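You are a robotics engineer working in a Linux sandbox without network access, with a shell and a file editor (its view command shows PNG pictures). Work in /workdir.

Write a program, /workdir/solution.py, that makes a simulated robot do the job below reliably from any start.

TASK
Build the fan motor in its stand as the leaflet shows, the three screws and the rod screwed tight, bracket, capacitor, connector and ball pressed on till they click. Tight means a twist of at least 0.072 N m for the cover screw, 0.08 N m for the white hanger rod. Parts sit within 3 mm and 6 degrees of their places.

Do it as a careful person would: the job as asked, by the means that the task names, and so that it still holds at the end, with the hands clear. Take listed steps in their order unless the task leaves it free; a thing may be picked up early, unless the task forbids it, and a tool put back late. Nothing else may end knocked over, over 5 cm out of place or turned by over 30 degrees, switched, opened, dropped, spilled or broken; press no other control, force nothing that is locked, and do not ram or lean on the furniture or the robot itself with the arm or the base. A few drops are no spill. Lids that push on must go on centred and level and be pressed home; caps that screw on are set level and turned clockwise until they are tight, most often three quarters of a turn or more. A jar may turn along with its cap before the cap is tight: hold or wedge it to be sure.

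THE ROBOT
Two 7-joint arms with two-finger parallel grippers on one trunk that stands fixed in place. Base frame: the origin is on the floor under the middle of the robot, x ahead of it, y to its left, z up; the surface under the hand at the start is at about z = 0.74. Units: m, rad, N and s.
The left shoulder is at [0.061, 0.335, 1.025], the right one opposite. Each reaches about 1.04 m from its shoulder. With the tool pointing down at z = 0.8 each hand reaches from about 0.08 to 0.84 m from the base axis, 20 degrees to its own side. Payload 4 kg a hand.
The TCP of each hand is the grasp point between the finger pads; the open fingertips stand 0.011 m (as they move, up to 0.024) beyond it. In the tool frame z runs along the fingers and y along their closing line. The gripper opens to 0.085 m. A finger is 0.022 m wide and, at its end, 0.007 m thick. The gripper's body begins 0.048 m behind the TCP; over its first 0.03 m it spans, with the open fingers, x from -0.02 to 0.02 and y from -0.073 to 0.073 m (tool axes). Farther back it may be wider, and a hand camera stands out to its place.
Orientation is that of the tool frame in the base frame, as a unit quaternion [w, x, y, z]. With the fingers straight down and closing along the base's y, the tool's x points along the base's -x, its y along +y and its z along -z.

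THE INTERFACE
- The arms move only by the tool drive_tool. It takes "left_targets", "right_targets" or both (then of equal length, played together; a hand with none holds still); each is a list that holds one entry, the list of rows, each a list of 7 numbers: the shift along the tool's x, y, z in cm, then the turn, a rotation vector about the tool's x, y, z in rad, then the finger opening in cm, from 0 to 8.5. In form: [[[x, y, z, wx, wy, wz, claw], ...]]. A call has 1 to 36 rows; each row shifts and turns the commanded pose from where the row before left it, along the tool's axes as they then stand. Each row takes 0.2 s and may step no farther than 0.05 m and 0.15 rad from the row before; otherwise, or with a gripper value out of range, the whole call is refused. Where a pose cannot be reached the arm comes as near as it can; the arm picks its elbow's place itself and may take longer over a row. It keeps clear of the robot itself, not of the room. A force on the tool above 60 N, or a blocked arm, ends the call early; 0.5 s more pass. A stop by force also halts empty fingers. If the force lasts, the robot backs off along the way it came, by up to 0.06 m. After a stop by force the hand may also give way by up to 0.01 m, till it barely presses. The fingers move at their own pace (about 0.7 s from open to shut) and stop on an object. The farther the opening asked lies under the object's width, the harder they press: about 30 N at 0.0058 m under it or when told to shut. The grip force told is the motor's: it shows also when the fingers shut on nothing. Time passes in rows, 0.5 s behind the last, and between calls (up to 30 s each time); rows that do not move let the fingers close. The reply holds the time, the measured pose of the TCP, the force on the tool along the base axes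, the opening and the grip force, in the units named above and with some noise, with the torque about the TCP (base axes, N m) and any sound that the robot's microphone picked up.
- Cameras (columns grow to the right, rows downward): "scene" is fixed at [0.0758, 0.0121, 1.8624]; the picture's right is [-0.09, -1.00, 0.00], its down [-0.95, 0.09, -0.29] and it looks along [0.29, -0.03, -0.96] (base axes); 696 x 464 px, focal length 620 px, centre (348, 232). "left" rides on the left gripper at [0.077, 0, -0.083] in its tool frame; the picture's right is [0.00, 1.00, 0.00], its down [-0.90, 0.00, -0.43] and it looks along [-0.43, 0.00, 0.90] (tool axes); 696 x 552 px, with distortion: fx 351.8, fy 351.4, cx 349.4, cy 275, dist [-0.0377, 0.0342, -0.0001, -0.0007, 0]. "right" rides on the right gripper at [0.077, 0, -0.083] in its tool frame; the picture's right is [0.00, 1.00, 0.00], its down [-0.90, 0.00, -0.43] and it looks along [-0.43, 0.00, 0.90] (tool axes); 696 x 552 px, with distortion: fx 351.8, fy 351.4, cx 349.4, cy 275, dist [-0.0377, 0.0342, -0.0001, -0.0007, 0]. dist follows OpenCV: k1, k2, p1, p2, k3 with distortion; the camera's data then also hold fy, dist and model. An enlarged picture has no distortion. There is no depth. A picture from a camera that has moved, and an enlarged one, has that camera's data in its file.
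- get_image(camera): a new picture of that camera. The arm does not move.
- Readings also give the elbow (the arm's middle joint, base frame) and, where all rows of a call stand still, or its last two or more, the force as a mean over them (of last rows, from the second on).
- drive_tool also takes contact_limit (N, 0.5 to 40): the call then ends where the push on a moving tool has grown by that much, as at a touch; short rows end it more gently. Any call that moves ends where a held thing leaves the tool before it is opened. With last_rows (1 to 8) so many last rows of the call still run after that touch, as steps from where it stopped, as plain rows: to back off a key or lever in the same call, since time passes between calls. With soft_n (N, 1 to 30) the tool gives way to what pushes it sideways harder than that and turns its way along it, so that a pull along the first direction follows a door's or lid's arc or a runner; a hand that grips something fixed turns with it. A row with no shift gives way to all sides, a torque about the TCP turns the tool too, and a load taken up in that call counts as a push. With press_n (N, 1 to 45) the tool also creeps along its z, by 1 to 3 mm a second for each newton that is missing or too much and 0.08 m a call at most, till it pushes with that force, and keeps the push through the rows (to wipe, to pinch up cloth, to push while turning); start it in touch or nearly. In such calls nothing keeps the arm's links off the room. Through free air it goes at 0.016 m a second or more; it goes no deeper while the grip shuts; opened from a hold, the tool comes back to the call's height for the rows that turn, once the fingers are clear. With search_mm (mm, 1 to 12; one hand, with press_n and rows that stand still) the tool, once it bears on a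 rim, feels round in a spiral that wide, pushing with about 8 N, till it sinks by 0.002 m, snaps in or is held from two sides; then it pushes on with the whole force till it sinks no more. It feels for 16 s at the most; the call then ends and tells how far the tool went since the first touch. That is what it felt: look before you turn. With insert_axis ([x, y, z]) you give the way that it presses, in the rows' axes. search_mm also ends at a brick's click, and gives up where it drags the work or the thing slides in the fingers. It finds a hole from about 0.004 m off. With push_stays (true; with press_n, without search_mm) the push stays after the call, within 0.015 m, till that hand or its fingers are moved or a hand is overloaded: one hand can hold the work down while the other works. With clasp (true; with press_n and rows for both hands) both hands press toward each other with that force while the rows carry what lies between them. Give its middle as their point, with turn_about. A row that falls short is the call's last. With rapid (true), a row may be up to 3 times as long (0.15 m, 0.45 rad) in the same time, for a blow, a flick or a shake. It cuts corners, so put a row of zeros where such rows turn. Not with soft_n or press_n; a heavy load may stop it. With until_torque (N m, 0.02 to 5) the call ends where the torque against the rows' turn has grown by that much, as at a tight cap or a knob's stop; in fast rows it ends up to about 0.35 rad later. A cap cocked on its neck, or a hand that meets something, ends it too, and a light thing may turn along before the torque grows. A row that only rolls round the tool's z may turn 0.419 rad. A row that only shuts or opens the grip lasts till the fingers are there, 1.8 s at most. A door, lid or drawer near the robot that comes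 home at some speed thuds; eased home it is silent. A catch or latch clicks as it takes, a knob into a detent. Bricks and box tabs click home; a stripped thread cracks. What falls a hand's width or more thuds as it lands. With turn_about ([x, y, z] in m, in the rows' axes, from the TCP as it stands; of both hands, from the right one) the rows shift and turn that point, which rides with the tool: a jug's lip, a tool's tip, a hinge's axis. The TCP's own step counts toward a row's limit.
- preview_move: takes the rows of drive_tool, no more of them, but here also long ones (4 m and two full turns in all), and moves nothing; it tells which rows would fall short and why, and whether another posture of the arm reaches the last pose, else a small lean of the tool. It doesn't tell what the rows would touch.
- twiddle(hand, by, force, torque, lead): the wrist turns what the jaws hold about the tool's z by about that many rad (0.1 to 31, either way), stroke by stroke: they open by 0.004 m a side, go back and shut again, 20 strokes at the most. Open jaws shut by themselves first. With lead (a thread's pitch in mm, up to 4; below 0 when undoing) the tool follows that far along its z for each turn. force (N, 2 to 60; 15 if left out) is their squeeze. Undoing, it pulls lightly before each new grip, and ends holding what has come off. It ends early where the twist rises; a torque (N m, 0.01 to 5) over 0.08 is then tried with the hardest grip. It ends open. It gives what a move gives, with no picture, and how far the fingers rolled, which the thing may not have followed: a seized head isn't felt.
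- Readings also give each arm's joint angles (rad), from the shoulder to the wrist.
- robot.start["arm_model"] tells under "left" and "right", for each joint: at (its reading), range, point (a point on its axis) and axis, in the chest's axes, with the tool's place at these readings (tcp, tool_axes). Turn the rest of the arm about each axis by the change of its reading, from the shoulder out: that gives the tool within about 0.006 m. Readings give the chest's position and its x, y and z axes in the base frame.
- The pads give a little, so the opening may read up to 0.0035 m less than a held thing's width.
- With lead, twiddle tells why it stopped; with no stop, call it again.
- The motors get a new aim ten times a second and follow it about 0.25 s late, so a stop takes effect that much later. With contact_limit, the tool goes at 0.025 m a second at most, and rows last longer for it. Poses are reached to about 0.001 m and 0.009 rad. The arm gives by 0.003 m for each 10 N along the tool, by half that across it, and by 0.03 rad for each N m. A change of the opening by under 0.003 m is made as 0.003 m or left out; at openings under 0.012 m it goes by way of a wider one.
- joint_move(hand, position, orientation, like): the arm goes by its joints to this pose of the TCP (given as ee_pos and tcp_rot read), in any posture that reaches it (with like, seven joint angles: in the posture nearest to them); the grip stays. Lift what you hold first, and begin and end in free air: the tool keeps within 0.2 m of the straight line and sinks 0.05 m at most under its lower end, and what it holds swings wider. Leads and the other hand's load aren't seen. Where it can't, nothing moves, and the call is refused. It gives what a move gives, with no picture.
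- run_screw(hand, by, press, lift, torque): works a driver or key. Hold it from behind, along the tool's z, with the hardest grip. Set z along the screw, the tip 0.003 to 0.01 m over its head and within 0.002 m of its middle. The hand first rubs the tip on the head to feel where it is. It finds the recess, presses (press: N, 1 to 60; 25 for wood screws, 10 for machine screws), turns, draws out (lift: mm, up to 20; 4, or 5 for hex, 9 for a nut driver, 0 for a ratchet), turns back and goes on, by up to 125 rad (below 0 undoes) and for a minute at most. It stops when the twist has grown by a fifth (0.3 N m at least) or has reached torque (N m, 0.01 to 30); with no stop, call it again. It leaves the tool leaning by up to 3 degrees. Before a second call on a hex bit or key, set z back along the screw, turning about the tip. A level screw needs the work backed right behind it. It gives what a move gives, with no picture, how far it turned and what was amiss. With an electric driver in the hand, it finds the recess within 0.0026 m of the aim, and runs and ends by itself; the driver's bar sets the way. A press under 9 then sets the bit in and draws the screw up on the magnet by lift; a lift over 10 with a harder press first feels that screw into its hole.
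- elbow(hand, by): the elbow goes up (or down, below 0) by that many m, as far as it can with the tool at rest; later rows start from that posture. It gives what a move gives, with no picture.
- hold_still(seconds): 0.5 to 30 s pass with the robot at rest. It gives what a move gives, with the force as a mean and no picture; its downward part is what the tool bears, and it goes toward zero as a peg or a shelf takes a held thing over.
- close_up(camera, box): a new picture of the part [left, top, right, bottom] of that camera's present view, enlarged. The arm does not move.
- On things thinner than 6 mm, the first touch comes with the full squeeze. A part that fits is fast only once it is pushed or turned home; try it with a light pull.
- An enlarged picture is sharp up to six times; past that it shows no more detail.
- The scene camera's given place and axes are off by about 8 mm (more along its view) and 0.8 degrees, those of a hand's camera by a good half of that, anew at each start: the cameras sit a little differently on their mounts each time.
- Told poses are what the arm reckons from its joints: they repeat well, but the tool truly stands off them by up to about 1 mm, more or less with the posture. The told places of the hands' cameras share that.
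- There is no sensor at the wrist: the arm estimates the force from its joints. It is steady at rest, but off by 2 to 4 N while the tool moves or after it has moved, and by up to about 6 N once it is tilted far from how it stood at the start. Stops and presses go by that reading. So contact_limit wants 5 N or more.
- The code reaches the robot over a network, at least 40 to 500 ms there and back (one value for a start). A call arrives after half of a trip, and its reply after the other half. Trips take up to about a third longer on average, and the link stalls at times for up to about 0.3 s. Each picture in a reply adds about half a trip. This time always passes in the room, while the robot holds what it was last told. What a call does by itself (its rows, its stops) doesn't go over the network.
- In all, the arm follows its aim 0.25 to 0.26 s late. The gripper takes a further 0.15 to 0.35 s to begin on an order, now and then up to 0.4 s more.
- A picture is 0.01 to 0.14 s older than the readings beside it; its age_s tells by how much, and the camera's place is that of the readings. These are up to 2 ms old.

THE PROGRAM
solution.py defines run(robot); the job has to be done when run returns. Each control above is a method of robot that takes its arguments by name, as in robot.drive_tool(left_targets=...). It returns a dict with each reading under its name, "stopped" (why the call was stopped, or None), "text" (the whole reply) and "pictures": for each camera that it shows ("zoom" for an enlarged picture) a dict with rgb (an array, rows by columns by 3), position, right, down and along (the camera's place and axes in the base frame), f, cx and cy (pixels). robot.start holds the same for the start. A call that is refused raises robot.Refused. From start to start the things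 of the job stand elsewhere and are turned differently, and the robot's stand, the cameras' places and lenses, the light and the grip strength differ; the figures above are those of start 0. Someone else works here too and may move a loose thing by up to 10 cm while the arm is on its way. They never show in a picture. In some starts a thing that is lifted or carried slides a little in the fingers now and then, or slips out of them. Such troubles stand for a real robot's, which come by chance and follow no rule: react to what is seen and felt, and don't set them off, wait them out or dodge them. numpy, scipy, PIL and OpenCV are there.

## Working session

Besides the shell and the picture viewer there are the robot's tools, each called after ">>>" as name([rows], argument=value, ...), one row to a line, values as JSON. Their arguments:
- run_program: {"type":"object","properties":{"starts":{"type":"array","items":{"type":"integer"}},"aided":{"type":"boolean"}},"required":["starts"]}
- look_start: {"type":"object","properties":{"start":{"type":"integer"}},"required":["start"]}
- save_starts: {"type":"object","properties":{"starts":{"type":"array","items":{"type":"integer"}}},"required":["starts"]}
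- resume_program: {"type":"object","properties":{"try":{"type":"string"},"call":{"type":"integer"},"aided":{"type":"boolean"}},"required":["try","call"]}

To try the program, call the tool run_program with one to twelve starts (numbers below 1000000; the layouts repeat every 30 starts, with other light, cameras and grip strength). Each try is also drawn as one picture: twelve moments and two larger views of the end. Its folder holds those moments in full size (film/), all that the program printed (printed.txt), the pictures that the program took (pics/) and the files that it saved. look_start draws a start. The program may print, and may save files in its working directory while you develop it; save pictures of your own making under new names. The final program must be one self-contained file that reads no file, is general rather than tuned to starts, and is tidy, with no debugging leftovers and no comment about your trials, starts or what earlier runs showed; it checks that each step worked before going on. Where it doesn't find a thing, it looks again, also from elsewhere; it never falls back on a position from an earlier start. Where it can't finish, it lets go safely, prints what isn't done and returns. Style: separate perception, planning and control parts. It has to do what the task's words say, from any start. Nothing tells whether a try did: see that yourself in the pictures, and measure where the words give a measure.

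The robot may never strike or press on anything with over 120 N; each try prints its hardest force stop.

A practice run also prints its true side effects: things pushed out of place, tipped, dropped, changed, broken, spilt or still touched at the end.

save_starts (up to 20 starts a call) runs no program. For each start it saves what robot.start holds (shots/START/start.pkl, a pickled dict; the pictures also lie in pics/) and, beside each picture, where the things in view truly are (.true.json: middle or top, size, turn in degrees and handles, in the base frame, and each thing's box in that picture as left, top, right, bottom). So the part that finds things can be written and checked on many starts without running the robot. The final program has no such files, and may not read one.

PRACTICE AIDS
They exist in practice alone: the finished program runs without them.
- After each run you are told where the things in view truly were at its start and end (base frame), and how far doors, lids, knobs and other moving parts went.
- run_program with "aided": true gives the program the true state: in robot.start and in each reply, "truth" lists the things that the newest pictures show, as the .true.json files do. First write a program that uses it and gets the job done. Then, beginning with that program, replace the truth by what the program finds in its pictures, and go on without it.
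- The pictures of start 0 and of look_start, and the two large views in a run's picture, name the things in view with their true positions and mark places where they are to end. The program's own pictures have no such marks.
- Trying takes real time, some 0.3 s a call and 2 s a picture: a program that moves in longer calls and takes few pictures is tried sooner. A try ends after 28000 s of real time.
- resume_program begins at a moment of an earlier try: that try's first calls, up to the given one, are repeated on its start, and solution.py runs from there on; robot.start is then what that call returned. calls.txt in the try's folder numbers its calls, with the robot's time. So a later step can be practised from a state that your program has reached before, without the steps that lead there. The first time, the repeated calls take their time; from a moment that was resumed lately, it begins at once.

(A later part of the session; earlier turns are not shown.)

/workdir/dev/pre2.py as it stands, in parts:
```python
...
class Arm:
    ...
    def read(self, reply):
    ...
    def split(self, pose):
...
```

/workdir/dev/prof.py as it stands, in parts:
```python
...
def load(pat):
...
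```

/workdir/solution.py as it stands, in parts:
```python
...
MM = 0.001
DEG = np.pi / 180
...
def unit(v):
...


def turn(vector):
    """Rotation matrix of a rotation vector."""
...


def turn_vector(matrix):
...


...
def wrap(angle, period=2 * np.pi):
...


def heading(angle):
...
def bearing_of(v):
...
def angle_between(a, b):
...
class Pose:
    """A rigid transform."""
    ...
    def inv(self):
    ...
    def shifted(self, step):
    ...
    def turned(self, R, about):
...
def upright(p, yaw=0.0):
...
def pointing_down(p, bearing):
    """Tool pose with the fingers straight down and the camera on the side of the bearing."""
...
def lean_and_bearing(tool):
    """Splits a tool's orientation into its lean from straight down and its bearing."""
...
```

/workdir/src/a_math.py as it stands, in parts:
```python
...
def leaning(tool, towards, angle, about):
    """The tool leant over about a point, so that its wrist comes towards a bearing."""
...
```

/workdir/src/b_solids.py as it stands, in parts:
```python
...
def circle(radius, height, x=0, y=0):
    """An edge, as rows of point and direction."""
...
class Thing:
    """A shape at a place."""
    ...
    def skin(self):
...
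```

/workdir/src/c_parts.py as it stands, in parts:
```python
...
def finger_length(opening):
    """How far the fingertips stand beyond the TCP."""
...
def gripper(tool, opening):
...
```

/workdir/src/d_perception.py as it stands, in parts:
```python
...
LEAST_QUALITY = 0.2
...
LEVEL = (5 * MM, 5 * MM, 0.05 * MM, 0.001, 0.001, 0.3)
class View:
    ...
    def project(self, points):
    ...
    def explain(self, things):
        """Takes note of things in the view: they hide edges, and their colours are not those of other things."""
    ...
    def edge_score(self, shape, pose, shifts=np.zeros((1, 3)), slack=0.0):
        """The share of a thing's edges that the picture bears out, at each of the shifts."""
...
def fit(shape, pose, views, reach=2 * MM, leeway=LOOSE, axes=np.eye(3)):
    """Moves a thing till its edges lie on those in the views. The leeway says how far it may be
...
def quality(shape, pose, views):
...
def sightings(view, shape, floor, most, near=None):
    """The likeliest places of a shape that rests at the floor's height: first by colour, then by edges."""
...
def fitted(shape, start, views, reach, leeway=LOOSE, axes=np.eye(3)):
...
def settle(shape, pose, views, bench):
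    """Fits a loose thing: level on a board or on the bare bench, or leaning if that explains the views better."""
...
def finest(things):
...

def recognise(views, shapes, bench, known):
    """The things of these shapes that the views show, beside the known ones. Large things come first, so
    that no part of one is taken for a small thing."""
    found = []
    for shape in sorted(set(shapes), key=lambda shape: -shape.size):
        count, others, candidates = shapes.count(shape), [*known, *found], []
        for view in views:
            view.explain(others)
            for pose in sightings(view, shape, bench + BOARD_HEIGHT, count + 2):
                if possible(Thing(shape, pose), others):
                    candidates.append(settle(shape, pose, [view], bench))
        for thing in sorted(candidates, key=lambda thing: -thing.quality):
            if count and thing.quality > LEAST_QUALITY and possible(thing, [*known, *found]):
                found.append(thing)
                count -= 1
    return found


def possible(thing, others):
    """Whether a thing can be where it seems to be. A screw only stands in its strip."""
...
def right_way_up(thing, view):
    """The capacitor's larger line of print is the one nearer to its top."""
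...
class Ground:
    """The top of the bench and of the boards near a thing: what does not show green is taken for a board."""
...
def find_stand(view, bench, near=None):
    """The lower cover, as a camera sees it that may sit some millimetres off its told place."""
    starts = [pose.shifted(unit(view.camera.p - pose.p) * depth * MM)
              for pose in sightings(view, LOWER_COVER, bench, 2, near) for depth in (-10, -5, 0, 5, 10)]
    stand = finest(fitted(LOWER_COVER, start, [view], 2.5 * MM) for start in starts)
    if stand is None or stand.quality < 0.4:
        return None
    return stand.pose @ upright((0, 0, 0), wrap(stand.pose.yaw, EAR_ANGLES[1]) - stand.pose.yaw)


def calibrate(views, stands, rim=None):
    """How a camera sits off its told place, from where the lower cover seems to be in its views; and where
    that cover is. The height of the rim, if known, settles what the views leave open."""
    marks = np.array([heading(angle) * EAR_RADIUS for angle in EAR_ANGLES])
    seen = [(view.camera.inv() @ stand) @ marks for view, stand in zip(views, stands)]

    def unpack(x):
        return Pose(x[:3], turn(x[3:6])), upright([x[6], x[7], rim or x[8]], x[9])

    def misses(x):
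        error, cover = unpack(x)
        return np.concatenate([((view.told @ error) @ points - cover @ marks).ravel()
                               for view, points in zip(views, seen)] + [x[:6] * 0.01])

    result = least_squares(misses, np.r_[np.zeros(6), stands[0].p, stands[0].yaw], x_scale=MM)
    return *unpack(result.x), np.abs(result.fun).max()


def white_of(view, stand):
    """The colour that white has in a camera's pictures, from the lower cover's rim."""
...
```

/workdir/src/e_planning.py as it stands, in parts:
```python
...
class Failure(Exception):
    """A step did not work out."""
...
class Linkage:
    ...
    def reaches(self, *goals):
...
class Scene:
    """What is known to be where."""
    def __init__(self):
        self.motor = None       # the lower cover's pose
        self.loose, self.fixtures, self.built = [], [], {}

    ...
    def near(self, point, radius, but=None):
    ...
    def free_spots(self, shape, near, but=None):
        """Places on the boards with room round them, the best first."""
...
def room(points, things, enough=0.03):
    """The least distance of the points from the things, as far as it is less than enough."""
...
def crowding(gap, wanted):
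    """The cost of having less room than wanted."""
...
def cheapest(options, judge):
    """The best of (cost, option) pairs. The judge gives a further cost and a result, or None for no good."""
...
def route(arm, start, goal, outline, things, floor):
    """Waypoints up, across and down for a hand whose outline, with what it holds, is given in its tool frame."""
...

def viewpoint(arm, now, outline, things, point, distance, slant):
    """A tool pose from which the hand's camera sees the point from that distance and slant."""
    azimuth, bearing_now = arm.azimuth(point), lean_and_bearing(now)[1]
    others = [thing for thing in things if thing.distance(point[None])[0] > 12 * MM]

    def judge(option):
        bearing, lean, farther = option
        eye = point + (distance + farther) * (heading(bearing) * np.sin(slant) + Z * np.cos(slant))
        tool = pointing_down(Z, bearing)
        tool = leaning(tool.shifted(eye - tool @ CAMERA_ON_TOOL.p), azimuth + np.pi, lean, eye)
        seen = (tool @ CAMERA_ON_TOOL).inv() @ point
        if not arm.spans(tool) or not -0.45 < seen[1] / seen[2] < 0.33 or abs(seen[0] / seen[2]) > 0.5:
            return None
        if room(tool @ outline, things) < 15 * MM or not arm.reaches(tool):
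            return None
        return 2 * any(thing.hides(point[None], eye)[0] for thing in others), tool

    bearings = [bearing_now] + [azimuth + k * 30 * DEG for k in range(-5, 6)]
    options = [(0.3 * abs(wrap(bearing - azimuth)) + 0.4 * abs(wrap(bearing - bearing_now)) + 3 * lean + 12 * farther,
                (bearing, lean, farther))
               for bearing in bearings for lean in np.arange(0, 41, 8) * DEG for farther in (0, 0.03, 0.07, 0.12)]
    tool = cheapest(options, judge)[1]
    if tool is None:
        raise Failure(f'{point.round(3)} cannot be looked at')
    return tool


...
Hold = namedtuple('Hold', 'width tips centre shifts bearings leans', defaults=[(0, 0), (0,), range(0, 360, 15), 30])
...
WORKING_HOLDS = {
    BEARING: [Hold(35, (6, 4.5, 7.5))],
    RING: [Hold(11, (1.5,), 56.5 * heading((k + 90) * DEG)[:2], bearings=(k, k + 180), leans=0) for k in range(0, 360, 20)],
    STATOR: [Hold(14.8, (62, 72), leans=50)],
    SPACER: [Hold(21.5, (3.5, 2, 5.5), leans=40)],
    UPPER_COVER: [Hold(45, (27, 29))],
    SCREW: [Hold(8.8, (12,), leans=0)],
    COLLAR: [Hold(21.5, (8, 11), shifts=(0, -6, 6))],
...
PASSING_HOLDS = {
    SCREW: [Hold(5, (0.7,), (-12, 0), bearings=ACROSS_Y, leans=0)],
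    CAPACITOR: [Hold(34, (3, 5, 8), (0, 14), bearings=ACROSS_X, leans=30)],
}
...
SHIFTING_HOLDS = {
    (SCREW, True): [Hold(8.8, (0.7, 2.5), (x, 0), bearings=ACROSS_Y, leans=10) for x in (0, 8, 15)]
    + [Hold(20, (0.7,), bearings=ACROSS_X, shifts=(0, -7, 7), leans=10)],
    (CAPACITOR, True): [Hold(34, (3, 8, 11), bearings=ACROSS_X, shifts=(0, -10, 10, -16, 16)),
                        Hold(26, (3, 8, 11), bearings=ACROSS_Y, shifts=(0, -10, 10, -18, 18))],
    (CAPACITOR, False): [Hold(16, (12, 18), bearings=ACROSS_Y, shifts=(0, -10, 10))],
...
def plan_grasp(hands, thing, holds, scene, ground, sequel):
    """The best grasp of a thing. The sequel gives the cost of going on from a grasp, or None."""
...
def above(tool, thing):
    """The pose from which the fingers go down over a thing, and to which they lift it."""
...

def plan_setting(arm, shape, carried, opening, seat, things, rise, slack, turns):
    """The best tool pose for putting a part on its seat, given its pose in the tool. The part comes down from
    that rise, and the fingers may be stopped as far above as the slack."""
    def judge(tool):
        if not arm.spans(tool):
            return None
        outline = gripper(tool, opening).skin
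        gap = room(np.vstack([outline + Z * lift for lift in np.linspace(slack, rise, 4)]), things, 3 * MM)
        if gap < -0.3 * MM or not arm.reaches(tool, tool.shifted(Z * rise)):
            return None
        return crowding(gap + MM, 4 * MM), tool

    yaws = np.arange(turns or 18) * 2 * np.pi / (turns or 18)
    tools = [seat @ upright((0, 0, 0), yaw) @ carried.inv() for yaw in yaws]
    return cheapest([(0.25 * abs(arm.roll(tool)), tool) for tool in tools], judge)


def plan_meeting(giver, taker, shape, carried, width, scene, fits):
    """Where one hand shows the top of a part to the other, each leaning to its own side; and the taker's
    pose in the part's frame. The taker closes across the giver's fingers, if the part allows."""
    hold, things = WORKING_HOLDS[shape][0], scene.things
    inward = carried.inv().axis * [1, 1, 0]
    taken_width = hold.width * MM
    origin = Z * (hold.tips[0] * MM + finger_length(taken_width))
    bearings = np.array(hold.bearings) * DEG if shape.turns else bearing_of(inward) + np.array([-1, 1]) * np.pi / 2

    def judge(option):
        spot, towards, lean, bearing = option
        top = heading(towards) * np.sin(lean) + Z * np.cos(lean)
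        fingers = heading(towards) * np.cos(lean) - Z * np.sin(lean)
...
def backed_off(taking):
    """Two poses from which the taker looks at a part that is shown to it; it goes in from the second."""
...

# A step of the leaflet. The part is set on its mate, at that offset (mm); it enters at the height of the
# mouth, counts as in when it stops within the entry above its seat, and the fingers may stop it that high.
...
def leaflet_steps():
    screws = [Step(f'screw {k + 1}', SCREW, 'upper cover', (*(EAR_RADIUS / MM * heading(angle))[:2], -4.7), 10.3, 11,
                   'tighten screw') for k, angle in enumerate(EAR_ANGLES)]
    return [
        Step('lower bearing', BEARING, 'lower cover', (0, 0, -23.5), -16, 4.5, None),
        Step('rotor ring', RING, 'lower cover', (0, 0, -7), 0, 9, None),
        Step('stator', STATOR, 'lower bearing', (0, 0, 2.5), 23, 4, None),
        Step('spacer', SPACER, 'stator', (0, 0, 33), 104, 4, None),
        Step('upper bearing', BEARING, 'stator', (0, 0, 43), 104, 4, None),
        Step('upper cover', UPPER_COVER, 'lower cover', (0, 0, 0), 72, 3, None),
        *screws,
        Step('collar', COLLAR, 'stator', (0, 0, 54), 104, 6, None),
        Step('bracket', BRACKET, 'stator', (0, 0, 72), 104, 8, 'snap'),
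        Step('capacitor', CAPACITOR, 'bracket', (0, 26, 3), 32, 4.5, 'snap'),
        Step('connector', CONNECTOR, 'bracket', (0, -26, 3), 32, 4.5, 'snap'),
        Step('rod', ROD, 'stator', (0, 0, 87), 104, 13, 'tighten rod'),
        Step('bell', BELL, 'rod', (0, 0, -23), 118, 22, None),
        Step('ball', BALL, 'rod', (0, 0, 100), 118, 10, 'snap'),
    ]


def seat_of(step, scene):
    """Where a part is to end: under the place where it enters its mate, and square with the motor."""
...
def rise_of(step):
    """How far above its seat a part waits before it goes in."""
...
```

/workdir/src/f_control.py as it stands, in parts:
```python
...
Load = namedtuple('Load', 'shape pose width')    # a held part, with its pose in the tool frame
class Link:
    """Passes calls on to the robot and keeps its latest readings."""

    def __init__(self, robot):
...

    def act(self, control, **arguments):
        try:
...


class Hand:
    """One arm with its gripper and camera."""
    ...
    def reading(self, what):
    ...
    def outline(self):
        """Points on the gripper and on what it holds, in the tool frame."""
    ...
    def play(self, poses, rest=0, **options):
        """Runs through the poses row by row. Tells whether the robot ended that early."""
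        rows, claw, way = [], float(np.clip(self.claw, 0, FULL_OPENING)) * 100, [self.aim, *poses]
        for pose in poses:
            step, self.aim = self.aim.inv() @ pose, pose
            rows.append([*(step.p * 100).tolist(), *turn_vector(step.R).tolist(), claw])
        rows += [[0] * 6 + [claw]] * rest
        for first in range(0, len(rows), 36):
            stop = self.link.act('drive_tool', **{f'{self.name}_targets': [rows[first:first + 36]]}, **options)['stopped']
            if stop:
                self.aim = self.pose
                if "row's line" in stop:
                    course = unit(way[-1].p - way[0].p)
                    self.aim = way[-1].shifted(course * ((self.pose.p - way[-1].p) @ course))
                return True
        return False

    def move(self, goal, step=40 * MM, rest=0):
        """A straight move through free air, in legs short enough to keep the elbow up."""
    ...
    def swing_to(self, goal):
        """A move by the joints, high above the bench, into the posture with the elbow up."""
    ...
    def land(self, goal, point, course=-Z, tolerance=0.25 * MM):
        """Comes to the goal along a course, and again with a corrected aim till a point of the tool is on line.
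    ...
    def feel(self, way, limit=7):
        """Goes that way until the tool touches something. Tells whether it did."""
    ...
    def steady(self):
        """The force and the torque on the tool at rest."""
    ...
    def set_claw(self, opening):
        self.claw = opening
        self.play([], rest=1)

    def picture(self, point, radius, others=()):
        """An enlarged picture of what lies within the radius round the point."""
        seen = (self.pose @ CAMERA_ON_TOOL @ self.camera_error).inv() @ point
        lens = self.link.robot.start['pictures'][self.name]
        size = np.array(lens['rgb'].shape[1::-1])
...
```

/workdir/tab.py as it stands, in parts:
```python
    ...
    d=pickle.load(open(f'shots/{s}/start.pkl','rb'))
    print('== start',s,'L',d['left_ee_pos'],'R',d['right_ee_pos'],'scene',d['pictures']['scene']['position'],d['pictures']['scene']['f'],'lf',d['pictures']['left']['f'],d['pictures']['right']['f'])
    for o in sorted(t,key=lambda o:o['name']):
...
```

```bash
cd /workdir; python3 - <<'E'
def sub(f,a,b):
    s=open(f).read(); assert a in s,a; open(f,'w').write(s.replace(a,b))
f='src/e_planning.py'
sub(f,"SCREW: [Hold(8.8, (12,), leans=0)],","SCREW: [Hold(8.8, (13,), leans=0)],")
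sub(f,"Hold(5, (0.7,), (-12, 0)","Hold(5, (0.7,), (-13, 0)")
sub(f,"(0, 26, 3), 32,","(0, 26, 3), 9,"); sub(f,"(0, -26, 3), 32,","(0, -26, 3), 9,")
sub(f,"def viewpoint(arm, now, outline, things, point, distance, slant):","def viewpoint(arm, wish, outline, things, point, distance, slant):")
sub(f,'''from that distance and slant."""
    azimuth, bearing_now = arm.azimuth(point), lean_and_bearing(now)[1]
''','''from that distance and slant; if it can be,
    with the camera on the side of the wished bearing."""
    azimuth = arm.azimuth(point)
''')
sub(f,"bearings = [bearing_now] + [","bearings = [wish] + [")
sub(f,"(0.3 * abs(wrap(bearing - azimuth)) + 0.4 * abs(wrap(bearing - bearing_now)) + 3 * lean + 12 * farther,\n                (bearing, lean, farther))","(1.5 * abs(wrap(bearing - wish)) + 2 * lean + 12 * farther, (bearing, lean, farther))")
sub(f,"def plan_setting(arm, shape, carried, opening, seat, things, rise, slack, turns):","def plan_setting(arm, carried, opening, seat, things, rise, slack, turns, now=None):")
sub(f,"    return cheapest([(0.25 * abs(arm.roll(tool)), tool) for tool in tools], judge)","""    if now:
        tools = sorted(tools, key=lambda tool: -np.trace(tool.R.T @ now.R))[:1]
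    return cheapest([(0.25 * abs(arm.roll(tool)), tool) for tool in tools], judge)""")
sub(f,"def plan_meeting(giver, taker, shape, carried, width, scene, fits):","def plan_meeting(giver, taker, scene, fits):")
sub(f,"    hold, things = WORKING_HOLDS[shape][0], scene.things\n","    shape, carried, width = giver.load\n    hold, things = WORKING_HOLDS[shape][0], scene.things\n")
sub(f,'''# A step of the leaflet.''','''WRIST_ROLL = 2.8


def plan_screw_strokes(hands, screw, motor):
    """The hand that turns a screw, how far beside its TCP it holds the head, and the bearings between which
    it turns. The head is held near the pads' edge, so that they stay clear of the cover's dome."""
    def judge(option):
        hand, offset, middle = option
        roll = hand.arm.roll(screw_tool(screw, offset, middle))
        first, last = middle + min(np.pi / 2, WRIST_ROLL - roll), middle - min(np.pi / 2, WRIST_ROLL + roll)
        if not hand.arm.reaches(*(screw_tool(screw, offset, b).shifted(Z * 0.03) for b in (first, middle, last))):
            return None
        return last - first + np.pi, (hand, offset, first, last)

    outward = bearing_of(screw.p - motor.p)
    return cheapest([(hand.cost_of_change + np.linalg.norm(screw.p - hand.arm.shoulder), (hand, offset, middle))
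                     for hand in hands for offset, middle in ((-7 * MM, outward), (7 * MM, outward + np.pi))], judge)[1]


def screw_tool(screw, offset, bearing, lift=0.0):
    """The tool pose with its fingertips just above the underside of a seated screw's head."""
    return pointing_down(screw.p - heading(bearing) * offset + Z * (15.4 * MM + finger_length(9 * MM) + lift), bearing)


def plan_rod_turning(hands, rod, bracket, things):
    """The hand that turns the rod with its pose, and the hand that holds the bracket's end with its pose."""
    def judge(option):
        turner, holder, tilt, flip = option
        turning = pointing_down(rod.p + Z * 0.108, turner.arm.azimuth(rod.p))
        contact, towards = np.array([0, holder.side * 28, 6]) * MM, holder.side * np.pi / 2
        holding = bracket @ leaning(pointing_down(contact + Z * 16 * MM, towards + flip), towards, tilt, contact)
        waiting = holding @ Pose(-Z * 0.05)
        gap = room(np.vstack([gripper(pose, 56 * MM).skin for pose in (holding, waiting)]), things, 5 * MM)
        if gap < 2 * MM or not turner.arm.reaches(turning.shifted(Z * 0.04)) or not holder.arm.reaches(holding, waiting):
            return None
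        return crowding(gap, 5 * MM), (turner, turning, holder, holding)

    return cheapest([(4 * np.linalg.norm(rod.p - turner.arm.shoulder) + flip / 2 + abs(tilt - 60) * DEG,
                      (turner, holder, tilt * DEG, flip))
                     for turner, holder in (hands, hands[::-1]) for tilt in (60, 50, 70) for flip in (0, np.pi)], judge)[1]


# A step of the leaflet.''')
sub(f,"hand.cost_of_change + np.linalg.norm(screw.p - hand.arm.shoulder)","0.5 * rank + np.linalg.norm(screw.p - hand.arm.shoulder)")
sub(f,"                     for hand in hands for offset, middle in ((-7","                     for rank, hand in enumerate(hands)\n                     for offset, middle in ((-7")
f='src/f_control.py'
sub(f,'''        """Runs through the poses row by row. Tells whether the robot ended that early."""
        rows, claw, way = [], float(np.clip(self.claw, 0, FULL_OPENING)) * 100, [self.aim, *poses]
        for pose in poses:
            step, self.aim = self.aim.inv() @ pose, pose
            rows.append([*(step.p * 100).tolist(), *turn_vector(step.R).tolist(), claw])
        rows += [[0] * 6 + [claw]] * rest
''','''        """Runs through poses and openings row by row. Tells whether the robot ended that early."""
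        rows, start = [], self.aim
        for goal in [*poses, *[None] * rest]:
            step = Pose()
            if isinstance(goal, Pose):
                step, self.aim = self.aim.inv() @ goal, goal
            elif goal is not None:
                self.claw = goal
            rows.append([*(step.p * 100).tolist(), *turn_vector(step.R).tolist(), min(float(self.claw), FULL_OPENING) * 100])
''')
sub(f,'''                self.aim = self.pose
                if "row's line" in stop:
                    course = unit(way[-1].p - way[0].p)
                    self.aim = way[-1].shifted(course * ((self.pose.p - way[-1].p) @ course))
''','''                course = unit(self.aim.p - start.p)
                on_line = self.aim.shifted(course * ((self.pose.p - self.aim.p) @ course))
                self.aim = on_line if "row's line" in stop else self.pose
''')
sub(f,"""        self.claw = opening
        self.play([], rest=1)
""","""        self.play([opening], rest=1)
""")
E
cat > src/g_job.py <<'E'


# ======================================================================================
# Control: the job
# ======================================================================================

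IN_HAND = (3 * MM, 0.05 * MM, 1 * MM, 0.005, 0.1, 0.005)
BUILT_IN = (MM, MM, 0.02 * MM, 0.001, 0.001, 0.02)
SEARCH = [0, 0] + [0.6 * MM * heading(k * np.pi / 2) for k in (0, 2, 1, 3)] + [1.3 * MM * heading(k + 0.5) for k in range(6)]


class Job:
    """Builds the motor."""

    def __init__(self, robot):
        self.link, self.scene = Link(robot), Scene()
        self.hands = Hand(self.link, 'left'), Hand(self.link, 'right')
        self.steps = leaflet_steps()

    # ---- Getting about ----

    def other(self, hand):
        return self.hands[hand is self.hands[0]]

    def obstacles(self, hand):
        other = self.other(hand)
        return [*self.scene.things, other.body, *([other.carried] if other.load else [])]

    def travel(self, hand, goal, rest=0):
        waypoints = route(hand.arm, hand.aim, goal, hand.outline, self.obstacles(hand), self.scene.bench + BOARD_HEIGHT)
        for pose in waypoints:
            hand.move(pose, rest=rest if pose is goal else 0)

    def park(self, hand):
        if np.linalg.norm(hand.aim.p - hand.home.p) > 0.01:
            self.travel(hand, hand.home)

    def look(self, hand, point, radius=0.06, distance=0.19, slant=12, bearing=None):
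        self.park(self.other(hand))
        bearing = hand.arm.azimuth(point) if bearing is None else bearing
        self.travel(hand, viewpoint(hand.arm, bearing, hand.outline, self.obstacles(hand), point, distance, slant * DEG), 2)
        return hand.picture(point, radius, [hand.carried] if hand.load else [])

    def look_twice(self, hand, thing):
        """Two close views of a thing, at different slants."""
        size = thing.shape.size
        if not hand.load and hand.claw < 0.05:
            hand.set_claw(0.06)
        views = [self.look(hand, thing.middle, max(0.06, 1.2 * size), 0.17 + 1.3 * size, slant) for slant in (12, 32)]
        for view in views:
            view.explain(self.scene.near(thing.middle, 0.1, but=thing))
        return views

    # ---- Finding things ----

    def set_up(self):
        for hand in self.hands[::-1]:
            hand.swing_to(hand.home)
        self.find_motor(self.hands[0])
        for hand in self.hands:
            self.calibrate(hand)
        self.scene.fixtures = [Thing(LEAFLET, self.scene.motor @ Pose([0.195, 0.078, -RIM_HEIGHT]))]
        self.survey([step.shape for step in self.steps] + [STRIP, DRIVER])

    def find_motor(self, hand):
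        for x, y in (0.44, 0.1), (0.36, 0.1), (0.4, -0.1), (0.44, 0.3):
            spot = np.array([x, y, 1.12])
            self.travel(hand, leaning(pointing_down(spot, 0), np.pi, 0.3, spot), 2)
            stand = find_stand(hand.picture(np.array([x + 0.06, y - 0.02, BENCH_TOP]), 0.22), BENCH_TOP)
            if stand:
                return self.note_motor(upright([*stand.p[:2], BENCH_TOP + RIM_HEIGHT], stand.yaw))
        raise Failure('the stand is not to be seen')

    def note_motor(self, pose):
        self.scene.motor, self.scene.built['lower cover'] = pose, Thing(LOWER_COVER, pose)

    def calibrate(self, hand):
        """Finds how the hand's camera sits, from views of the stand and a touch on its plate."""
        motor, views, stands = self.scene.motor, [], []
        for roll, distance in (0, 0.27), (-1.2, 0.2), (1.2, 0.2), (-0.6, 0.24), (0.6, 0.24):
            view = self.look(hand, motor.p, 0.1, distance, 14, hand.arm.azimuth(motor.p) + roll)
            stand = find_stand(view, self.scene.bench, (motor.p, 25 * MM))
            if stand:
                views.append(view)
                stands.append(stand)
            if len(views) >= 3 and calibrate(views, stands)[2] < 0.7 * MM:
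                break
        if len(views) < 3:
            raise Failure(f'the {hand.name} camera does not make out the stand')
        seen = calibrate(views, stands)[1]
        rim = self.feel_height(hand, seen @ np.array([-0.09, 0, PLATE_HEIGHT - RIM_HEIGHT])) + RIM_HEIGHT - PLATE_HEIGHT
        hand.camera_error, seen, _ = calibrate(views, stands, rim)
        hand.white = white_of(views[0], stands[0])
        if hand is self.hands[0]:
            self.note_motor(seen)
        else:
            hand.bias = motor.p - seen.p
            hand.aim = hand.aim.shifted(hand.bias)

    def feel_height(self, hand, point):
        hand.set_claw(0)
        over = pointing_down(point + Z * 0.075, hand.arm.azimuth(point))
        self.travel(hand, over)
        hand.move(over.shifted(-Z * 0.035))
        self.sink(hand, 0.035)
        height = hand.pose.p[2] - finger_length(0) + 0.3 * MM
        hand.move(over)
        hand.set_claw(0.06)
        return height

    def sink(self, hand, depth):
        """Goes down gently till the tool bears on something. Gives the way that was left."""
        bottom = hand.aim.p[2] - depth
        for _ in range(4):
            before = hand.aim.p[2]
            if not hand.feel(Z * (bottom - before)):
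                return 0.0
            self.check_load(hand)
            if before - hand.aim.p[2] < 1.2 * MM or hand.aim.p[2] - bottom < MM:
                break
        return hand.aim.p[2] - bottom

    def survey(self, shapes, thorough=False):
        """Looks over the bench on both sides of the stand for things of these shapes."""
        xs, ys = ((-0.15, 0.01, 0.16), (0.1, 0.29, 0.46)) if thorough else ((-0.1, 0.11), (0.19, 0.39))
        views = []
        for hand in self.hands[::-1]:
            for row, y in enumerate(ys):
                for x in xs[::-1] if row % 2 else xs:
                    point = self.scene.motor.p + [x, y * hand.side, BOARD_HEIGHT - RIM_HEIGHT]
                    views.append(self.look(hand, point, 0.135, 0.345, 10))
        self.note(recognise(views, shapes, self.scene.bench, self.scene.things))

    def note(self, things):
        for thing in things:
            (self.scene.fixtures if thing.shape in (STRIP, DRIVER) else self.scene.loose).append(thing)

    def search(self, shape, point):
        """Looks for a thing that is no longer where it was: first near there, then everywhere."""
        count = len(self.scene.loose)
        hand = self.hands[int(point[1] < self.scene.motor.p[1])]
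        point = np.r_[point[:2], self.scene.bench + BOARD_HEIGHT]
        self.note(recognise([self.look(hand, point, 0.135, 0.345, 10)], [shape], self.scene.bench, self.scene.things))
        for thorough in False, True:
            if len(self.scene.loose) == count:
                self.survey([shape], thorough)

    def examine(self, hand, thing):
        """Measures a loose thing from close by. Gives it anew, with the ground that it rests on."""
        views, shape, bench = self.look_twice(hand, thing), thing.shape, self.scene.bench
        self.scene.loose.remove(thing)
        starts = [thing.pose] + sightings(views[0], shape, bench + BOARD_HEIGHT, 1, (thing.middle, 12 * MM))
        seen = finest(settle(shape, start, views, bench) for start in starts if possible(Thing(shape, start), self.scene.things))
        if seen is None or seen.quality < LEAST_QUALITY:
            self.search(shape, thing.middle)
            raise Failure(f'the {shape.name} was not where it had been seen')
        seen = right_way_up(seen, views[0])
        self.scene.loose.append(seen)
        return seen, Ground(views[0], seen.middle, bench)

    # ---- Taking things ----

    def fetch(self, step):
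        """Gets the step's part into a hand that can put it in. Gives that hand."""
        for _ in range(4):
            if not any(thing.shape is step.shape for thing in self.scene.loose):
                self.search(step.shape, self.scene.motor.p)
            things = [thing for thing in self.scene.loose if thing.shape is step.shape]
            if not things:
                raise Failure(f'no {step.shape.name} is to be found')
            thing = max(things, key=lambda thing: room(thing.skin, self.scene.near(thing.middle, 0.05, but=thing)) - thing.pose.tilt)
            hand = self.hands[int(thing.middle[1] < self.scene.motor.p[1])]
            thing, ground = self.examine(hand, thing)
            grasp, purpose = self.choose_grasp(self.hands, thing, ground, step)
            if grasp.hand is not hand:
                hand = grasp.hand
                thing, ground = self.examine(hand, thing)
                grasp, purpose = self.choose_grasp([hand], thing, ground, step)
            self.pick(grasp, thing)
            if purpose == 'work':
                return hand
            if purpose == 'pass':
                return self.pass_over(hand, step)
            self.lay_down(hand, thing.lie)
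        raise Failure(f'the {step.shape.name} offers no hold')

    def choose_grasp(self, hands, thing, ground, step):
        """A grasp with which to put the thing in, or else to pass it to the other hand, or else to shift it."""
        def workable(grasp):
            cost, tool = self.setting(grasp.hand, step, grasp.tool.inv() @ thing.pose, grasp.width)
            return cost if tool else None

        lies = thing.lie.tilt > 0.1
        holds = PASSING_HOLDS.get(thing.shape, []) if lies else WORKING_HOLDS[thing.shape]
        grasp = plan_grasp(hands, thing, holds, self.scene, ground, (lambda _: 0) if lies else workable)
        if grasp:
            return grasp, 'pass' if lies else 'work'
        holds = SHIFTING_HOLDS.get((thing.shape, lies), []) + holds
        grasp = plan_grasp(hands, thing, holds, self.scene, ground, lambda _: 0)
        if grasp:
            return grasp, 'shift'
        raise Failure(f'there is no room for the fingers at the {thing.shape.name}')

    def pick(self, grasp, thing):
        hand, tool, width, opening = grasp
        over = above(tool, thing)
        hand.set_claw(opening)
        self.travel(hand, over, 2)
        view = hand.picture(thing.middle, max(0.05, 1.2 * thing.shape.size))
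        view.explain(self.scene.near(thing.middle, 0.1, but=thing))
        seen = fit(thing.shape, thing.pose, [view], 1.5 * MM, LEVEL)
        if view.edge_score(thing.shape, seen)[0] < 0.15 or np.linalg.norm(seen.p - thing.pose.p) > 3 * MM:
            raise Failure(f'the {thing.shape.name} has moved')
        to_the_floor = tool.p[2] - finger_length(width) - thing.skin[:, 2].min() < 1.2 * MM
        beyond = 3 * MM * to_the_floor
        if self.sink(hand, hand.aim.p[2] - tool.p[2] + beyond) > beyond + 2.5 * MM:
            hand.move(over)
            raise Failure(f'the fingers met something at the {thing.shape.name}')
        hand.set_claw(0)
        if not hand.holds(width):
            hand.set_claw(opening)
            hand.move(over)
            raise Failure(f'the fingers missed the {thing.shape.name}')
        slip = (hand.pose.inv() @ tool.p) * [1, 0, not to_the_floor]
        hand.load = Load(thing.shape, (tool.inv() @ thing.pose).shifted(slip), width)
        self.scene.loose.remove(thing)
        hand.move(over, 15 * MM)
        self.check_load(hand)

    def check_load(self, hand):
        if hand.load and not hand.holds(hand.load.width):
            raise Failure(f'the {hand.load.shape.name} has slipped from the fingers')

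    def regard(self, hand, view):
        """Finds how the held part sits in the fingers."""
        self.check_load(hand)
        shape, tool = hand.load.shape, hand.pose
        view.explain([])
        seen = fit(shape, hand.carried.pose, [view], 1.5 * MM, IN_HAND, tool.R)
        if view.edge_score(shape, seen)[0] < 0.4:
            middle = hand.carried.middle
            starts = [hand.carried.pose.turned(turn(tool.R[:, 1] * tilt * DEG), middle).shifted(tool.R @ [x * MM, 0, z * MM])
                      for tilt in (-12, 0, 12) for x in (-4, 0, 4) for z in (0, 4)]
            other = max((fit(shape, start, [view], 2 * MM, IN_HAND, tool.R) for start in starts),
                        key=lambda pose: view.edge_score(shape, pose)[0])
            if view.edge_score(shape, other)[0] > view.edge_score(shape, seen)[0] + 0.1:
                seen = other
        hand.load = hand.load._replace(pose=tool.inv() @ seen)

    def pass_over(self, giver, step):
        """Hands a part that is held by its foot to the other hand, which takes it by its top."""
        taker, shape = self.other(giver), step.shape
        width = WORKING_HOLDS[shape][0].width * MM
        meeting = plan_meeting(giver, taker, self.scene, lambda grip: self.setting(taker, step, grip.inv(), width)[1])
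        if not meeting:
            raise Failure(f'the hands cannot meet to pass the {shape.name}')
        showing, grip = meeting
        self.travel(giver, showing, 2)
        self.regard(giver, giver.picture(giver.carried.middle, 0.05))
        taker.set_claw(0.05)
        views = []
        for pose in backed_off(giver.carried.pose @ grip):
            (taker.move if views else functools.partial(self.travel, taker))(pose, rest=2)
            views.append(taker.picture(giver.carried.middle, 0.055, [giver.body]))
        seen = spot(shape, giver.carried.pose, views)
        self.check_load(giver)
        taking = seen @ grip
        taker.set_claw(width + 9 * MM)
        correction = taker.land(taking @ Pose(-Z * 0.015), np.zeros(3), taking.axis, 0.4 * MM)
        taker.feel(taking.p + correction - taker.aim.p)
        slip = (taker.pose.inv() @ taking.p) * [1, 0, 1]
        taker.set_claw(0)
        if not taker.holds(width) or slip[2] > 2.5 * MM:
            taker.set_claw(width + 9 * MM)
            taker.move(taking @ Pose(-Z * 0.05))
            raise Failure(f'the {taker.name} hand missed the {shape.name}')
        giver.set_claw(giver.load.width + 8 * MM)
        giver.load, taker.load = None, Load(shape, grip.inv().shifted(slip), width)
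        giver.move(giver.aim @ Pose(-Z * 0.05))
        self.park(giver)
        return taker

    def lay_down(self, hand, lie):
        """Puts the held part down where it has room, resting in that way."""
        shape, carried, width = hand.load
        footing = Thing(shape, hand.carried.pose).footing
        resting = footing.inv() @ hand.carried.pose
        for place in self.scene.free_spots(shape, hand.pose.p)[:40:4]:
            tool = plan_setting(hand.arm, resting.inv().inv() and carried @ resting.inv(), width + 8 * MM, Pose(place),
                                self.scene.things, 0.03, 0, 0)[1]
            if tool:
                self.travel(hand, tool.shifted(Z * 0.03))
                self.sink(hand, 0.036)
                self.scene.loose.append(hand.carried)
                return self.let_go(hand)
        raise Failure(f'there is no room to lay down the {shape.name}')

    def let_go(self, hand):
        thing, width = hand.carried, hand.load.width
        hand.load = None
        hand.set_claw(width + 8 * MM)
        hand.move(above(hand.aim, thing), 15 * MM)

    # ---- Putting things in ----

    def setting(self, hand, step, carried, width, now=None):
        return plan_setting(hand.arm, carried, width + 8 * MM, seat_of(step, self.scene), self.scene.things,
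                            rise_of(step), step.entry * MM, step.shape.turns, now)

    def put_in(self, hand, step):
        """Lowers the held part onto its seat; where it does not enter, looks again and tries beside."""
        rise = rise_of(step)
        tool = self.setting(hand, step, hand.load.pose, hand.load.width)[1]
        if not tool:
            raise Failure(f'the {step.name} cannot be put in as it is held')
        mouth = seat_of(step, self.scene).p + Z * (rise - 8 * MM)
        radius = max(0.055, 1.15 * step.shape.size)
        overhead = self.look(hand, mouth, radius, 0.16 + 1.3 * step.shape.size, 10, lean_and_bearing(tool)[1])
        self.travel(hand, tool.shifted(Z * rise), 2)
        for offset in SEARCH:
            view = hand.picture(hand.carried.pose.p, radius)
            self.regard(hand, view)
            view.hands = [*view.hands, hand.carried]
            self.remeasure(step.mate, [overhead, view])
            tool = self.setting(hand, step, hand.load.pose, hand.load.width, hand.aim)[1]
            if not tool:
                raise Failure(f'the {step.name} cannot be put in as it is held')
            if np.linalg.norm(tool.shifted(Z * rise).p - hand.aim.p) > 3 * MM:
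                hand.move(tool.shifted(Z * rise))
            hand.land(tool.shifted(offset + Z * (rise - 4 * MM)), hand.load.pose.p)
            self.sink(hand, rise - 2 * MM)
            if self.height_over_seat(hand, step) < step.entry * MM:
                return
            hand.move(tool.shifted(Z * rise), rest=2)
        raise Failure(f'the {step.name} does not go in')

    def height_over_seat(self, hand, step):
        return hand.carried.pose.p[2] - seat_of(step, self.scene).p[2]

    def remeasure(self, name, views):
        """Fits a part of the motor anew. The stator may lean a little till the cover is on."""
        thing = self.scene.built[name]
        for view in views:
            view.explain(self.scene.near(thing.middle, 0.1, but=thing))
        leeway = BUILT_IN[:3] + (0.02, 0.02, 0.02) if thing.shape is STATOR else BUILT_IN
        self.scene.built[name] = fitted(thing.shape, thing.pose, views, 1.5 * MM, leeway)

    def press(self, hand, force):
        """Pushes down, harder and harder, till something snaps. Tells whether it did."""
        snaps, start, idle = self.link.snaps, hand.pose.p[2], hand.reading('force')[2]
        for _ in range(12):
            hand.play([hand.aim.shifted(-Z * 1.5 * MM)], rest=1)
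            if self.link.snaps > snaps or hand.reading('force')[2] - idle > force or start - hand.pose.p[2] > 7 * MM:
                break
        hand.play([hand.aim.shifted(Z * (hand.pose.p[2] - hand.aim.p[2]))])
        return self.link.snaps > snaps

    def inspect(self, hand, step):
        """Tells whether a part is seen on its seat."""
        thing = self.scene.built[step.name]
        views = self.look_twice(hand, thing)
        seen = fitted(thing.shape, thing.pose, views, 2 * MM)
        miss = seen.pose.p - seat_of(step, self.scene).p
        self.remeasure(step.name, views)
        return seen.quality > LEAST_QUALITY and np.linalg.norm(miss) < 2.5 * MM and seen.pose.tilt < 4 * DEG

    # ---- Screwing ----

    def twist(self, hand, axis, opening):
        """Opens the fingers, and gives the twist about a vertical axis that they held till then."""
        def torque():
            force, moment = hand.steady()
            return moment[2] + np.cross(hand.pose.p - axis, force)[2]

        held = torque()
        hand.set_claw(opening)
        return held - torque()

    def tighten_screw(self, hand, step):
        screw = self.scene.built[step.name].pose
        plan = plan_screw_strokes([hand, self.other(hand)], screw, self.scene.motor)
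        if not plan:
            raise Failure(f'{step.name} is out of reach')
        hand, offset, first, last = plan
        self.park(self.other(hand))
        hand.set_claw(16 * MM)
        self.travel(hand, screw_tool(screw, offset, first, 0.025))
        self.sink(hand, 0.022)
        forth = [screw_tool(screw, offset, bearing) for bearing in np.linspace(first, last, 13)]
        back = [screw_tool(screw, offset, bearing, 2.5 * MM) for bearing in np.linspace(last, first, 9)]
        tight = 0
        for stroke in range(24):
            if hand.play([forth[0], 0.0, *forth[1:]], rapid=True) or not hand.holds(8.8 * MM):
                break
            if stroke * (first - last) > 7 * np.pi:
                tight = tight + 1 if self.twist(hand, screw.p, 16 * MM) > 0.075 else 0
            if tight == 2 or hand.play([16 * MM, *back], rapid=True):
                break
        hand.set_claw(16 * MM)
        hand.move(hand.aim.shifted(Z * 0.03))
        return tight == 2

    def tighten_rod(self, step):
        rod, bracket = (self.scene.built[name].pose for name in (step.name, 'bracket'))
        plan = plan_rod_turning(self.hands, rod, upright(bracket.p, self.scene.motor.yaw), self.scene.things)
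        if not plan:
            raise Failure('the rod is out of reach')
        turner, turning, holder, holding = plan
        self.park(turner)
        holder.set_claw(56 * MM)
        self.travel(holder, holding @ Pose(-Z * 0.05))
        holder.feel(holding.p - holder.aim.p, 10)
        holder.set_claw(0)
        turner.set_claw(32 * MM)
        rolls = [turning @ upright((0, 0, 0), roll) for roll in np.linspace(-2.5, 2.5, 13)]
        self.travel(turner, rolls[0].shifted(Z * 0.05))
        self.sink(turner, 0.05)
        for stroke in range(6):
            sunk = [pose.shifted(-Z * 1.2 * MM * (stroke + k / 12)) for k, pose in enumerate(rolls)]
            back = [pose.shifted(-Z * 1.2 * MM * (stroke + 1)) for pose in rolls[::-1]]
            turner.play([0.0, *sunk[1:], 32 * MM, *back[1:7 if stroke == 5 else 13]], rapid=True)
        for _ in range(4):
            text = self.link.act('twiddle', hand=turner.name, by=6.0, force=20, torque=0.15, lead=1.5)['text']
            if 'twist' in text:
                break
        turner.aim = turner.pose
        turner.set_claw(32 * MM)
        turner.move(turner.aim.shifted(Z * 0.06))
        self.park(turner)
        holder.set_claw(56 * MM)
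        holder.move(holding @ Pose(-Z * 0.05))
        return holder

    # ---- The steps ----

    def attempt(self, step):
        hand = self.fetch(step)
        snaps = self.link.snaps
        self.put_in(hand, step)
        if step.finish == 'snap' and self.link.snaps == snaps:
            self.press(hand, 30)
        self.scene.built[step.name] = Thing(step.shape, seat_of(step, self.scene))
        self.let_go(hand)
        if step.finish == 'tighten screw':
            self.tighten_screw(hand, step)
        if step.finish == 'tighten rod':
            hand = self.tighten_rod(step)
        self.inspect(hand, step)

    def recover(self):
        """Gets both hands free after a step has failed."""
        for hand in self.hands:
            if hand.load and not hand.holds(hand.load.width):
                lost, hand.load = hand.carried, None
                self.search(lost.shape, lost.middle)
            if hand.load:
                self.lay_down(hand, None)

    def work(self, step):
        for _ in range(5):
            try:
                self.recover()
                return self.attempt(step)
            except Failure as failure:
                print(f'{step.name}: {failure}')
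        raise Failure(f'the {step.name} is not in')


def run(robot):
    job = Job(robot)
    job.set_up()
    for step in job.steps:
        job.work(step)
    for hand in job.hands:
        job.park(hand)
E
python3 - <<'E'
def sub(f,a,b):
    s=open(f).read(); assert a in s,a; open(f,'w').write(s.replace(a,b))
sub('/workdir/src/g_job.py',"resting.inv().inv() and carried @ resting.inv()","carried @ resting.inv()")
sub('/workdir/src/d_perception.py','''def recognise(''','''def spot(shape, guess, views):
    """The pose of a thing that is known to within a few millimetres."""
    shifts = np.array(list(itertools.product(np.arange(-4, 4.1, 0.8) * MM, repeat=3)))
    scores = sum(view.edge_score(shape, guess, shifts, 0.4 * MM) for view in views)
    return fit(shape, guess.shifted(shifts[scores.argmax()]), views, MM, (3 * MM,) * 3 + (0.05,) * 3)


def recognise(''')
E
cat > dev/harness.py <<'E'


# ---------------- development harness (not part of the final program) ----------------
import pickle, time, traceback, os, glob
np.set_printoptions(precision=1, suppress=True, linewidth=200)
DEV = dict(skip=[], until=None)
#OPTIONS
class Spy:
    def __init__(s, robot): s.r = robot; s.start = robot.start; s.Refused = robot.Refused; s.truth = None; s.calls = 0; s.clock = robot.start.get('clock', 0); s.hist = []
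    def __getattr__(s, n):
        def f(**k):
            s.calls += 1
            r = getattr(s.r, n)(**k)
            if r.get('truth'): s.truth = r['truth']['things'] if isinstance(r['truth'], dict) else r['truth']
            s.clock = r.get('clock', s.clock)
            extra = [l for l in r['text'].split('\n') if l.startswith('heard')]
            if r.get('stopped') and 'as much as was asked' not in r['stopped']: extra.append(r['stopped'][:170])
            if n == 'twiddle': extra += [l for l in r['text'].split('\n') if l.startswith(('fingers rolled', 'strokes', 'stopped'))]
            if extra: log('!!', n, extra)
            return r
        return f
SPY = None; LOG = open('log.txt', 'w'); PICS = []
def log(*a):
    LOG.write('%4d %5.0f ' % (SPY.calls, SPY.clock) + ' '.join(('%.2f' % x if isinstance(x, (float, np.floating)) else str(x)) for x in a) + '\n'); LOG.flush()
def mm(p): return np.round(np.asarray(p) * 1e3, 1)
def deg(p): return 'tilt %.1f yaw %.1f' % (p.tilt / DEG, p.yaw / DEG)
def overlay(tag, view, *things):
    im = np.ascontiguousarray(view.rgb[:, :, ::-1]).astype(np.uint8)
    for (shape, pose), col in zip(things, [(0, 0, 255), (0, 255, 0), (255, 0, 0)] * 9):
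        for u in view.project(view.outline(shape, pose)[0]): cv2.circle(im, (int(np.clip(u[0], -999, 2999) * 16), int(np.clip(u[1], -999, 2999) * 16)), 14, col, -1, cv2.LINE_AA, 4)
    cv2.putText(im, '%d %s' % (SPY.calls, tag), (4, 24), 0, 0.8, (0, 255, 255), 2)
    os.makedirs('ov', exist_ok=True); PICS.append(0); cv2.imwrite('ov/%04d_%03d_%s.jpg' % (SPY.calls, len(PICS), tag.replace(' ', '_')), im)
def truth_of(thing):
    key = thing.shape.name.split()[-1]
    c = [o for o in SPY.truth or [] if key in o['name']]
    if not c: return ''
    o = min(c, key=lambda o: np.linalg.norm(np.array(o['centre']) - thing.middle))
    return 'truth d%s t%s y%s' % (mm(thing.middle - o['centre']), o['tilt'], o['yaw'])
def after(owner, name, hook):
    d = owner if isinstance(owner, dict) else None
    old = d[name] if d else getattr(owner, name)
    def new(*a, **k):
        r = old(*a, **k)
        try: hook(r, *a, **k)
        except Exception: log('hook', name, traceback.format_exc()[-300:])
        return r
    d.__setitem__(name, new) if d else setattr(owner, name, new)
G = globals(); LAST = {}
after(Job, 'look_twice', lambda r, *a: LAST.update(views=r))
def _cal(r, job, hand): log('calibrated', hand.name, mm(hand.camera_error.p), mm(turn_vector(hand.camera_error.R)), 'motor', mm(job.scene.motor.p), deg(job.scene.motor), 'bias', mm(hand.bias), 'miss', LAST['miss'] * 1e3, 'n', LAST['n'], 'white', hand.white * 100)
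after(G, 'calibrate', lambda r, v, *a: LAST.update(miss=r[2], n=len(v)))
after(Job, 'calibrate', _cal)
def _rec(r, views, shapes, *a):
    log('recognised', [(t.shape.name, round(float(t.quality), 2), *mm(t.middle).astype(int).tolist()) for t in r], 'of', len(shapes))
    if len(r) < len(shapes) or len(shapes) < 3:
        for v in views: v.explain([]); overlay('survey', v, *[(t.shape, t.pose) for t in r])
after(G, 'recognise', _rec)
def _ex(r, job, hand, thing):
    log('examined', hand.name, thing.shape.name, 'q', r[0].quality, mm(r[0].middle), deg(r[0].pose), 'moved', mm(r[0].middle - thing.middle), truth_of(r[0]))
    for v in LAST['views']: overlay('examine', v, (thing.shape, r[0].pose))
after(Job, 'examine', _ex)
def _cg(r, job, hands, thing, *a):
    g = r[0]; c = thing.footing.inv() @ g.tool
    log('grasp', r[1], g.hand.name, 'in footing', mm(c.p), 'lean %.0f' % (angle_between(c.axis, -Z) / DEG), 'tilt %.0f' % (angle_between(g.tool.axis, -Z) / DEG), 'roll %.0f' % (g.hand.arm.roll(g.tool) / DEG), 'open', mm(g.opening))
after(Job, 'choose_grasp', _cg)
def _fit(r, shape, pose, views, reach=0, leeway=None, axes=None):
    if sys._getframe(2).f_code.co_name == 'pick':
        log('hover', mm(r.p - pose.p), 'edge', views[0].edge_score(shape, r)[0]); overlay('hover', views[0], (shape, r))
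    if sys._getframe(2).f_code.co_name == 'fitted' and sys._getframe(3).f_code.co_name == 'inspect': LAST['seen'] = r
import sys
after(G, 'fit', _fit)
after(Job, 'pick', lambda r, job, g, t: log('picked', 'opening', mm(g.hand.opening), 'in hand', mm(g.hand.load.pose.p), 'F', g.hand.reading('force')))
after(Job, 'sink', lambda r, job, h, d: log('  sank', h.name, 'left', mm(r), 'at', mm(h.pose.p), 'F', h.reading('force')))
after(Hand, 'land', lambda r, h, g, p, *a: log('  landed corr', mm(r), 'miss', mm(h.pose @ p - g @ p)))
_regard = Job.regard
def regard(job, hand, view):
    old = hand.load.pose; _regard(job, hand, view); new = hand.load.pose
    log('  regard', hand.load.shape.name, 'shift', mm(new @ hand.load.shape.middle - old @ hand.load.shape.middle), 'turn', turn_vector(new.R @ old.R.T) / DEG, 'edge', view.edge_score(hand.load.shape, hand.carried.pose)[0], truth_of(hand.carried))
    overlay('regard', view, (hand.load.shape, hand.carried.pose))
Job.regard = regard
_rem = Job.remeasure
def remeasure(job, name, views):
    old = job.scene.built[name]; _rem(job, name, views); new = job.scene.built[name]
    log('  remeasured', name, mm(new.pose.p - old.pose.p), deg(new.pose), 'edges', [round(float(v.edge_score(new.shape, new.pose)[0]), 2) for v in views])
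    for v in views: overlay('mate ' + name, v, (new.shape, new.pose))
Job.remeasure = remeasure
def _spot(r, shape, guess, views):
    log('  spotted', mm(r.p - guess.p), turn_vector(r.R @ guess.R.T) / DEG, [round(float(v.edge_score(shape, r)[0]), 2) for v in views])
    for v in views: overlay('spot', v, (shape, r))
after(G, 'spot', _spot)
after(Job, 'height_over_seat', lambda r, *a: log('  over seat', mm(r)))
after(Job, 'press', lambda r, job, h, f: log('  pressed', r, mm(h.pose.p)))
after(Job, 'twist', lambda r, job, h, *a: log('  twist %.3f' % r))
after(Job, 'pass_over', lambda r, *a: log('passed; in hand', mm(r.load.pose.p), 'opening', mm(r.opening)))
def _ins(r, job, hand, step):
    s = LAST['seen']; t = Thing(step.shape, s)
    log('inspect', step.name, r, 'miss', mm(s.p - seat_of(step, job.scene).p), deg(s), 'q', quality(step.shape, s, LAST['views']), truth_of(t))
after(Job, 'inspect', _ins)
_print = print
def print(*a): log('PRINT', *a); _print(*a)
SHAPES = {s.name: s for s in list(G.values()) if isinstance(s, Shape)}
def freeze(job):
    th = lambda t: (t.shape.name, t.pose.p, t.pose.R, t.quality)
    sc = job.scene
    return dict(motor=(sc.motor.p, sc.motor.R), loose=[th(t) for t in sc.loose], fixtures=[th(t) for t in sc.fixtures], built={k: th(t) for k, t in sc.built.items()},
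                hands=[(h.bias, h.camera_error.p, h.camera_error.R, h.white, h.aim.p, h.aim.R, h.claw) for h in job.hands], calls=SPY.calls, start={k: (v if k != 'pictures' else {n: dict(p, rgb=p['rgb'][:, :, :1] * 0) for n, p in v.items()}) for k, v in SPY.start.items()}, readings={k: v for k, v in job.link.readings.items() if k != 'pictures'})
def thaw(job, d):
    th = lambda x: Thing(SHAPES[x[0]], Pose(x[1], x[2]), x[3]); sc = job.scene
    sc.motor = Pose(*d['motor']); sc.loose = [th(x) for x in d['loose']]; sc.fixtures = [th(x) for x in d['fixtures']]; sc.built = {k: th(x) for k, x in d['built'].items()}
    job.link.readings = d['readings']
    for h, x in zip(job.hands, d['hands']): h.bias = x[0]; h.camera_error = Pose(x[1], x[2]); h.white = x[3]; h.aim = Pose(x[4], x[5]); h.claw = x[6]
_work, _set_up, _run = Job.work, Job.set_up, run
STATE = None
def work(job, step):
    if step.name in job.scene.built: return
    if DEV['until'] == step.name: raise KeyboardInterrupt
    pickle.dump(freeze(job), open('state_%04d.pkl' % SPY.calls, 'wb'))
    log('=====', step.name, 'cpu %.0f' % time.process_time())
    return _work(job, step)
def set_up(job):
    if STATE: thaw(job, STATE)
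    else: _set_up(job)
Job.work, Job.set_up = work, set_up
def run(robot):
    global SPY, STATE
    SPY = Spy(robot)
    if robot.start.get('clock', 0) > 1:
        best = None
        for f in glob.glob('/workdir/runs/*_start%s/state_*.pkl' % os.getcwd().split('start')[-1].split('_')[0]):
            d = pickle.load(open(f, 'rb')); e = abs(d['readings']['clock'] - robot.start['clock']) + 1e3 * np.abs(np.array(d['readings']['left_ee_pos']) - robot.start['left_ee_pos']).max()
            if best is None or e < best[0]: best = (e, f, d)
        STATE = best[2]; SPY.start = STATE['start']; SPY.calls = STATE['calls']; log('resumed', best[:2])
    try: _run(SPY)
    except KeyboardInterrupt: pass
    except Exception: log(traceback.format_exc()); _print(traceback.format_exc()[-600:])
    log('end cpu %.0f' % time.process_time())
E
cat > dev/mk.sh <<'E'
#!/bin/bash
# usage: mk.sh ['python options']
cd /workdir; cat src/*.py > /tmp/sol.py; python3 - "$1" <<'P'
import sys
open('/workdir/solution.py','w').write(open('/tmp/sol.py').read()+open('/workdir/dev/harness.py').read().replace('#OPTIONS',sys.argv[1]))
P
python3 -m pyflakes solution.py 2>/dev/null | head; python3 -c "import ast;ast.parse(open('/workdir/solution.py').read())"
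E
chmod +x dev/mk.sh; dev/mk.sh "DEV['until']='screw 1'"; cd /tmp; time python3 -c "exec(open('/workdir/solution.py').read()); print=_print; print(len(gripper(Pose(),0.03).skin))"
```

```text
1160
real	0m0.647s
user	0m0.612s
sys	0m0.102s
```

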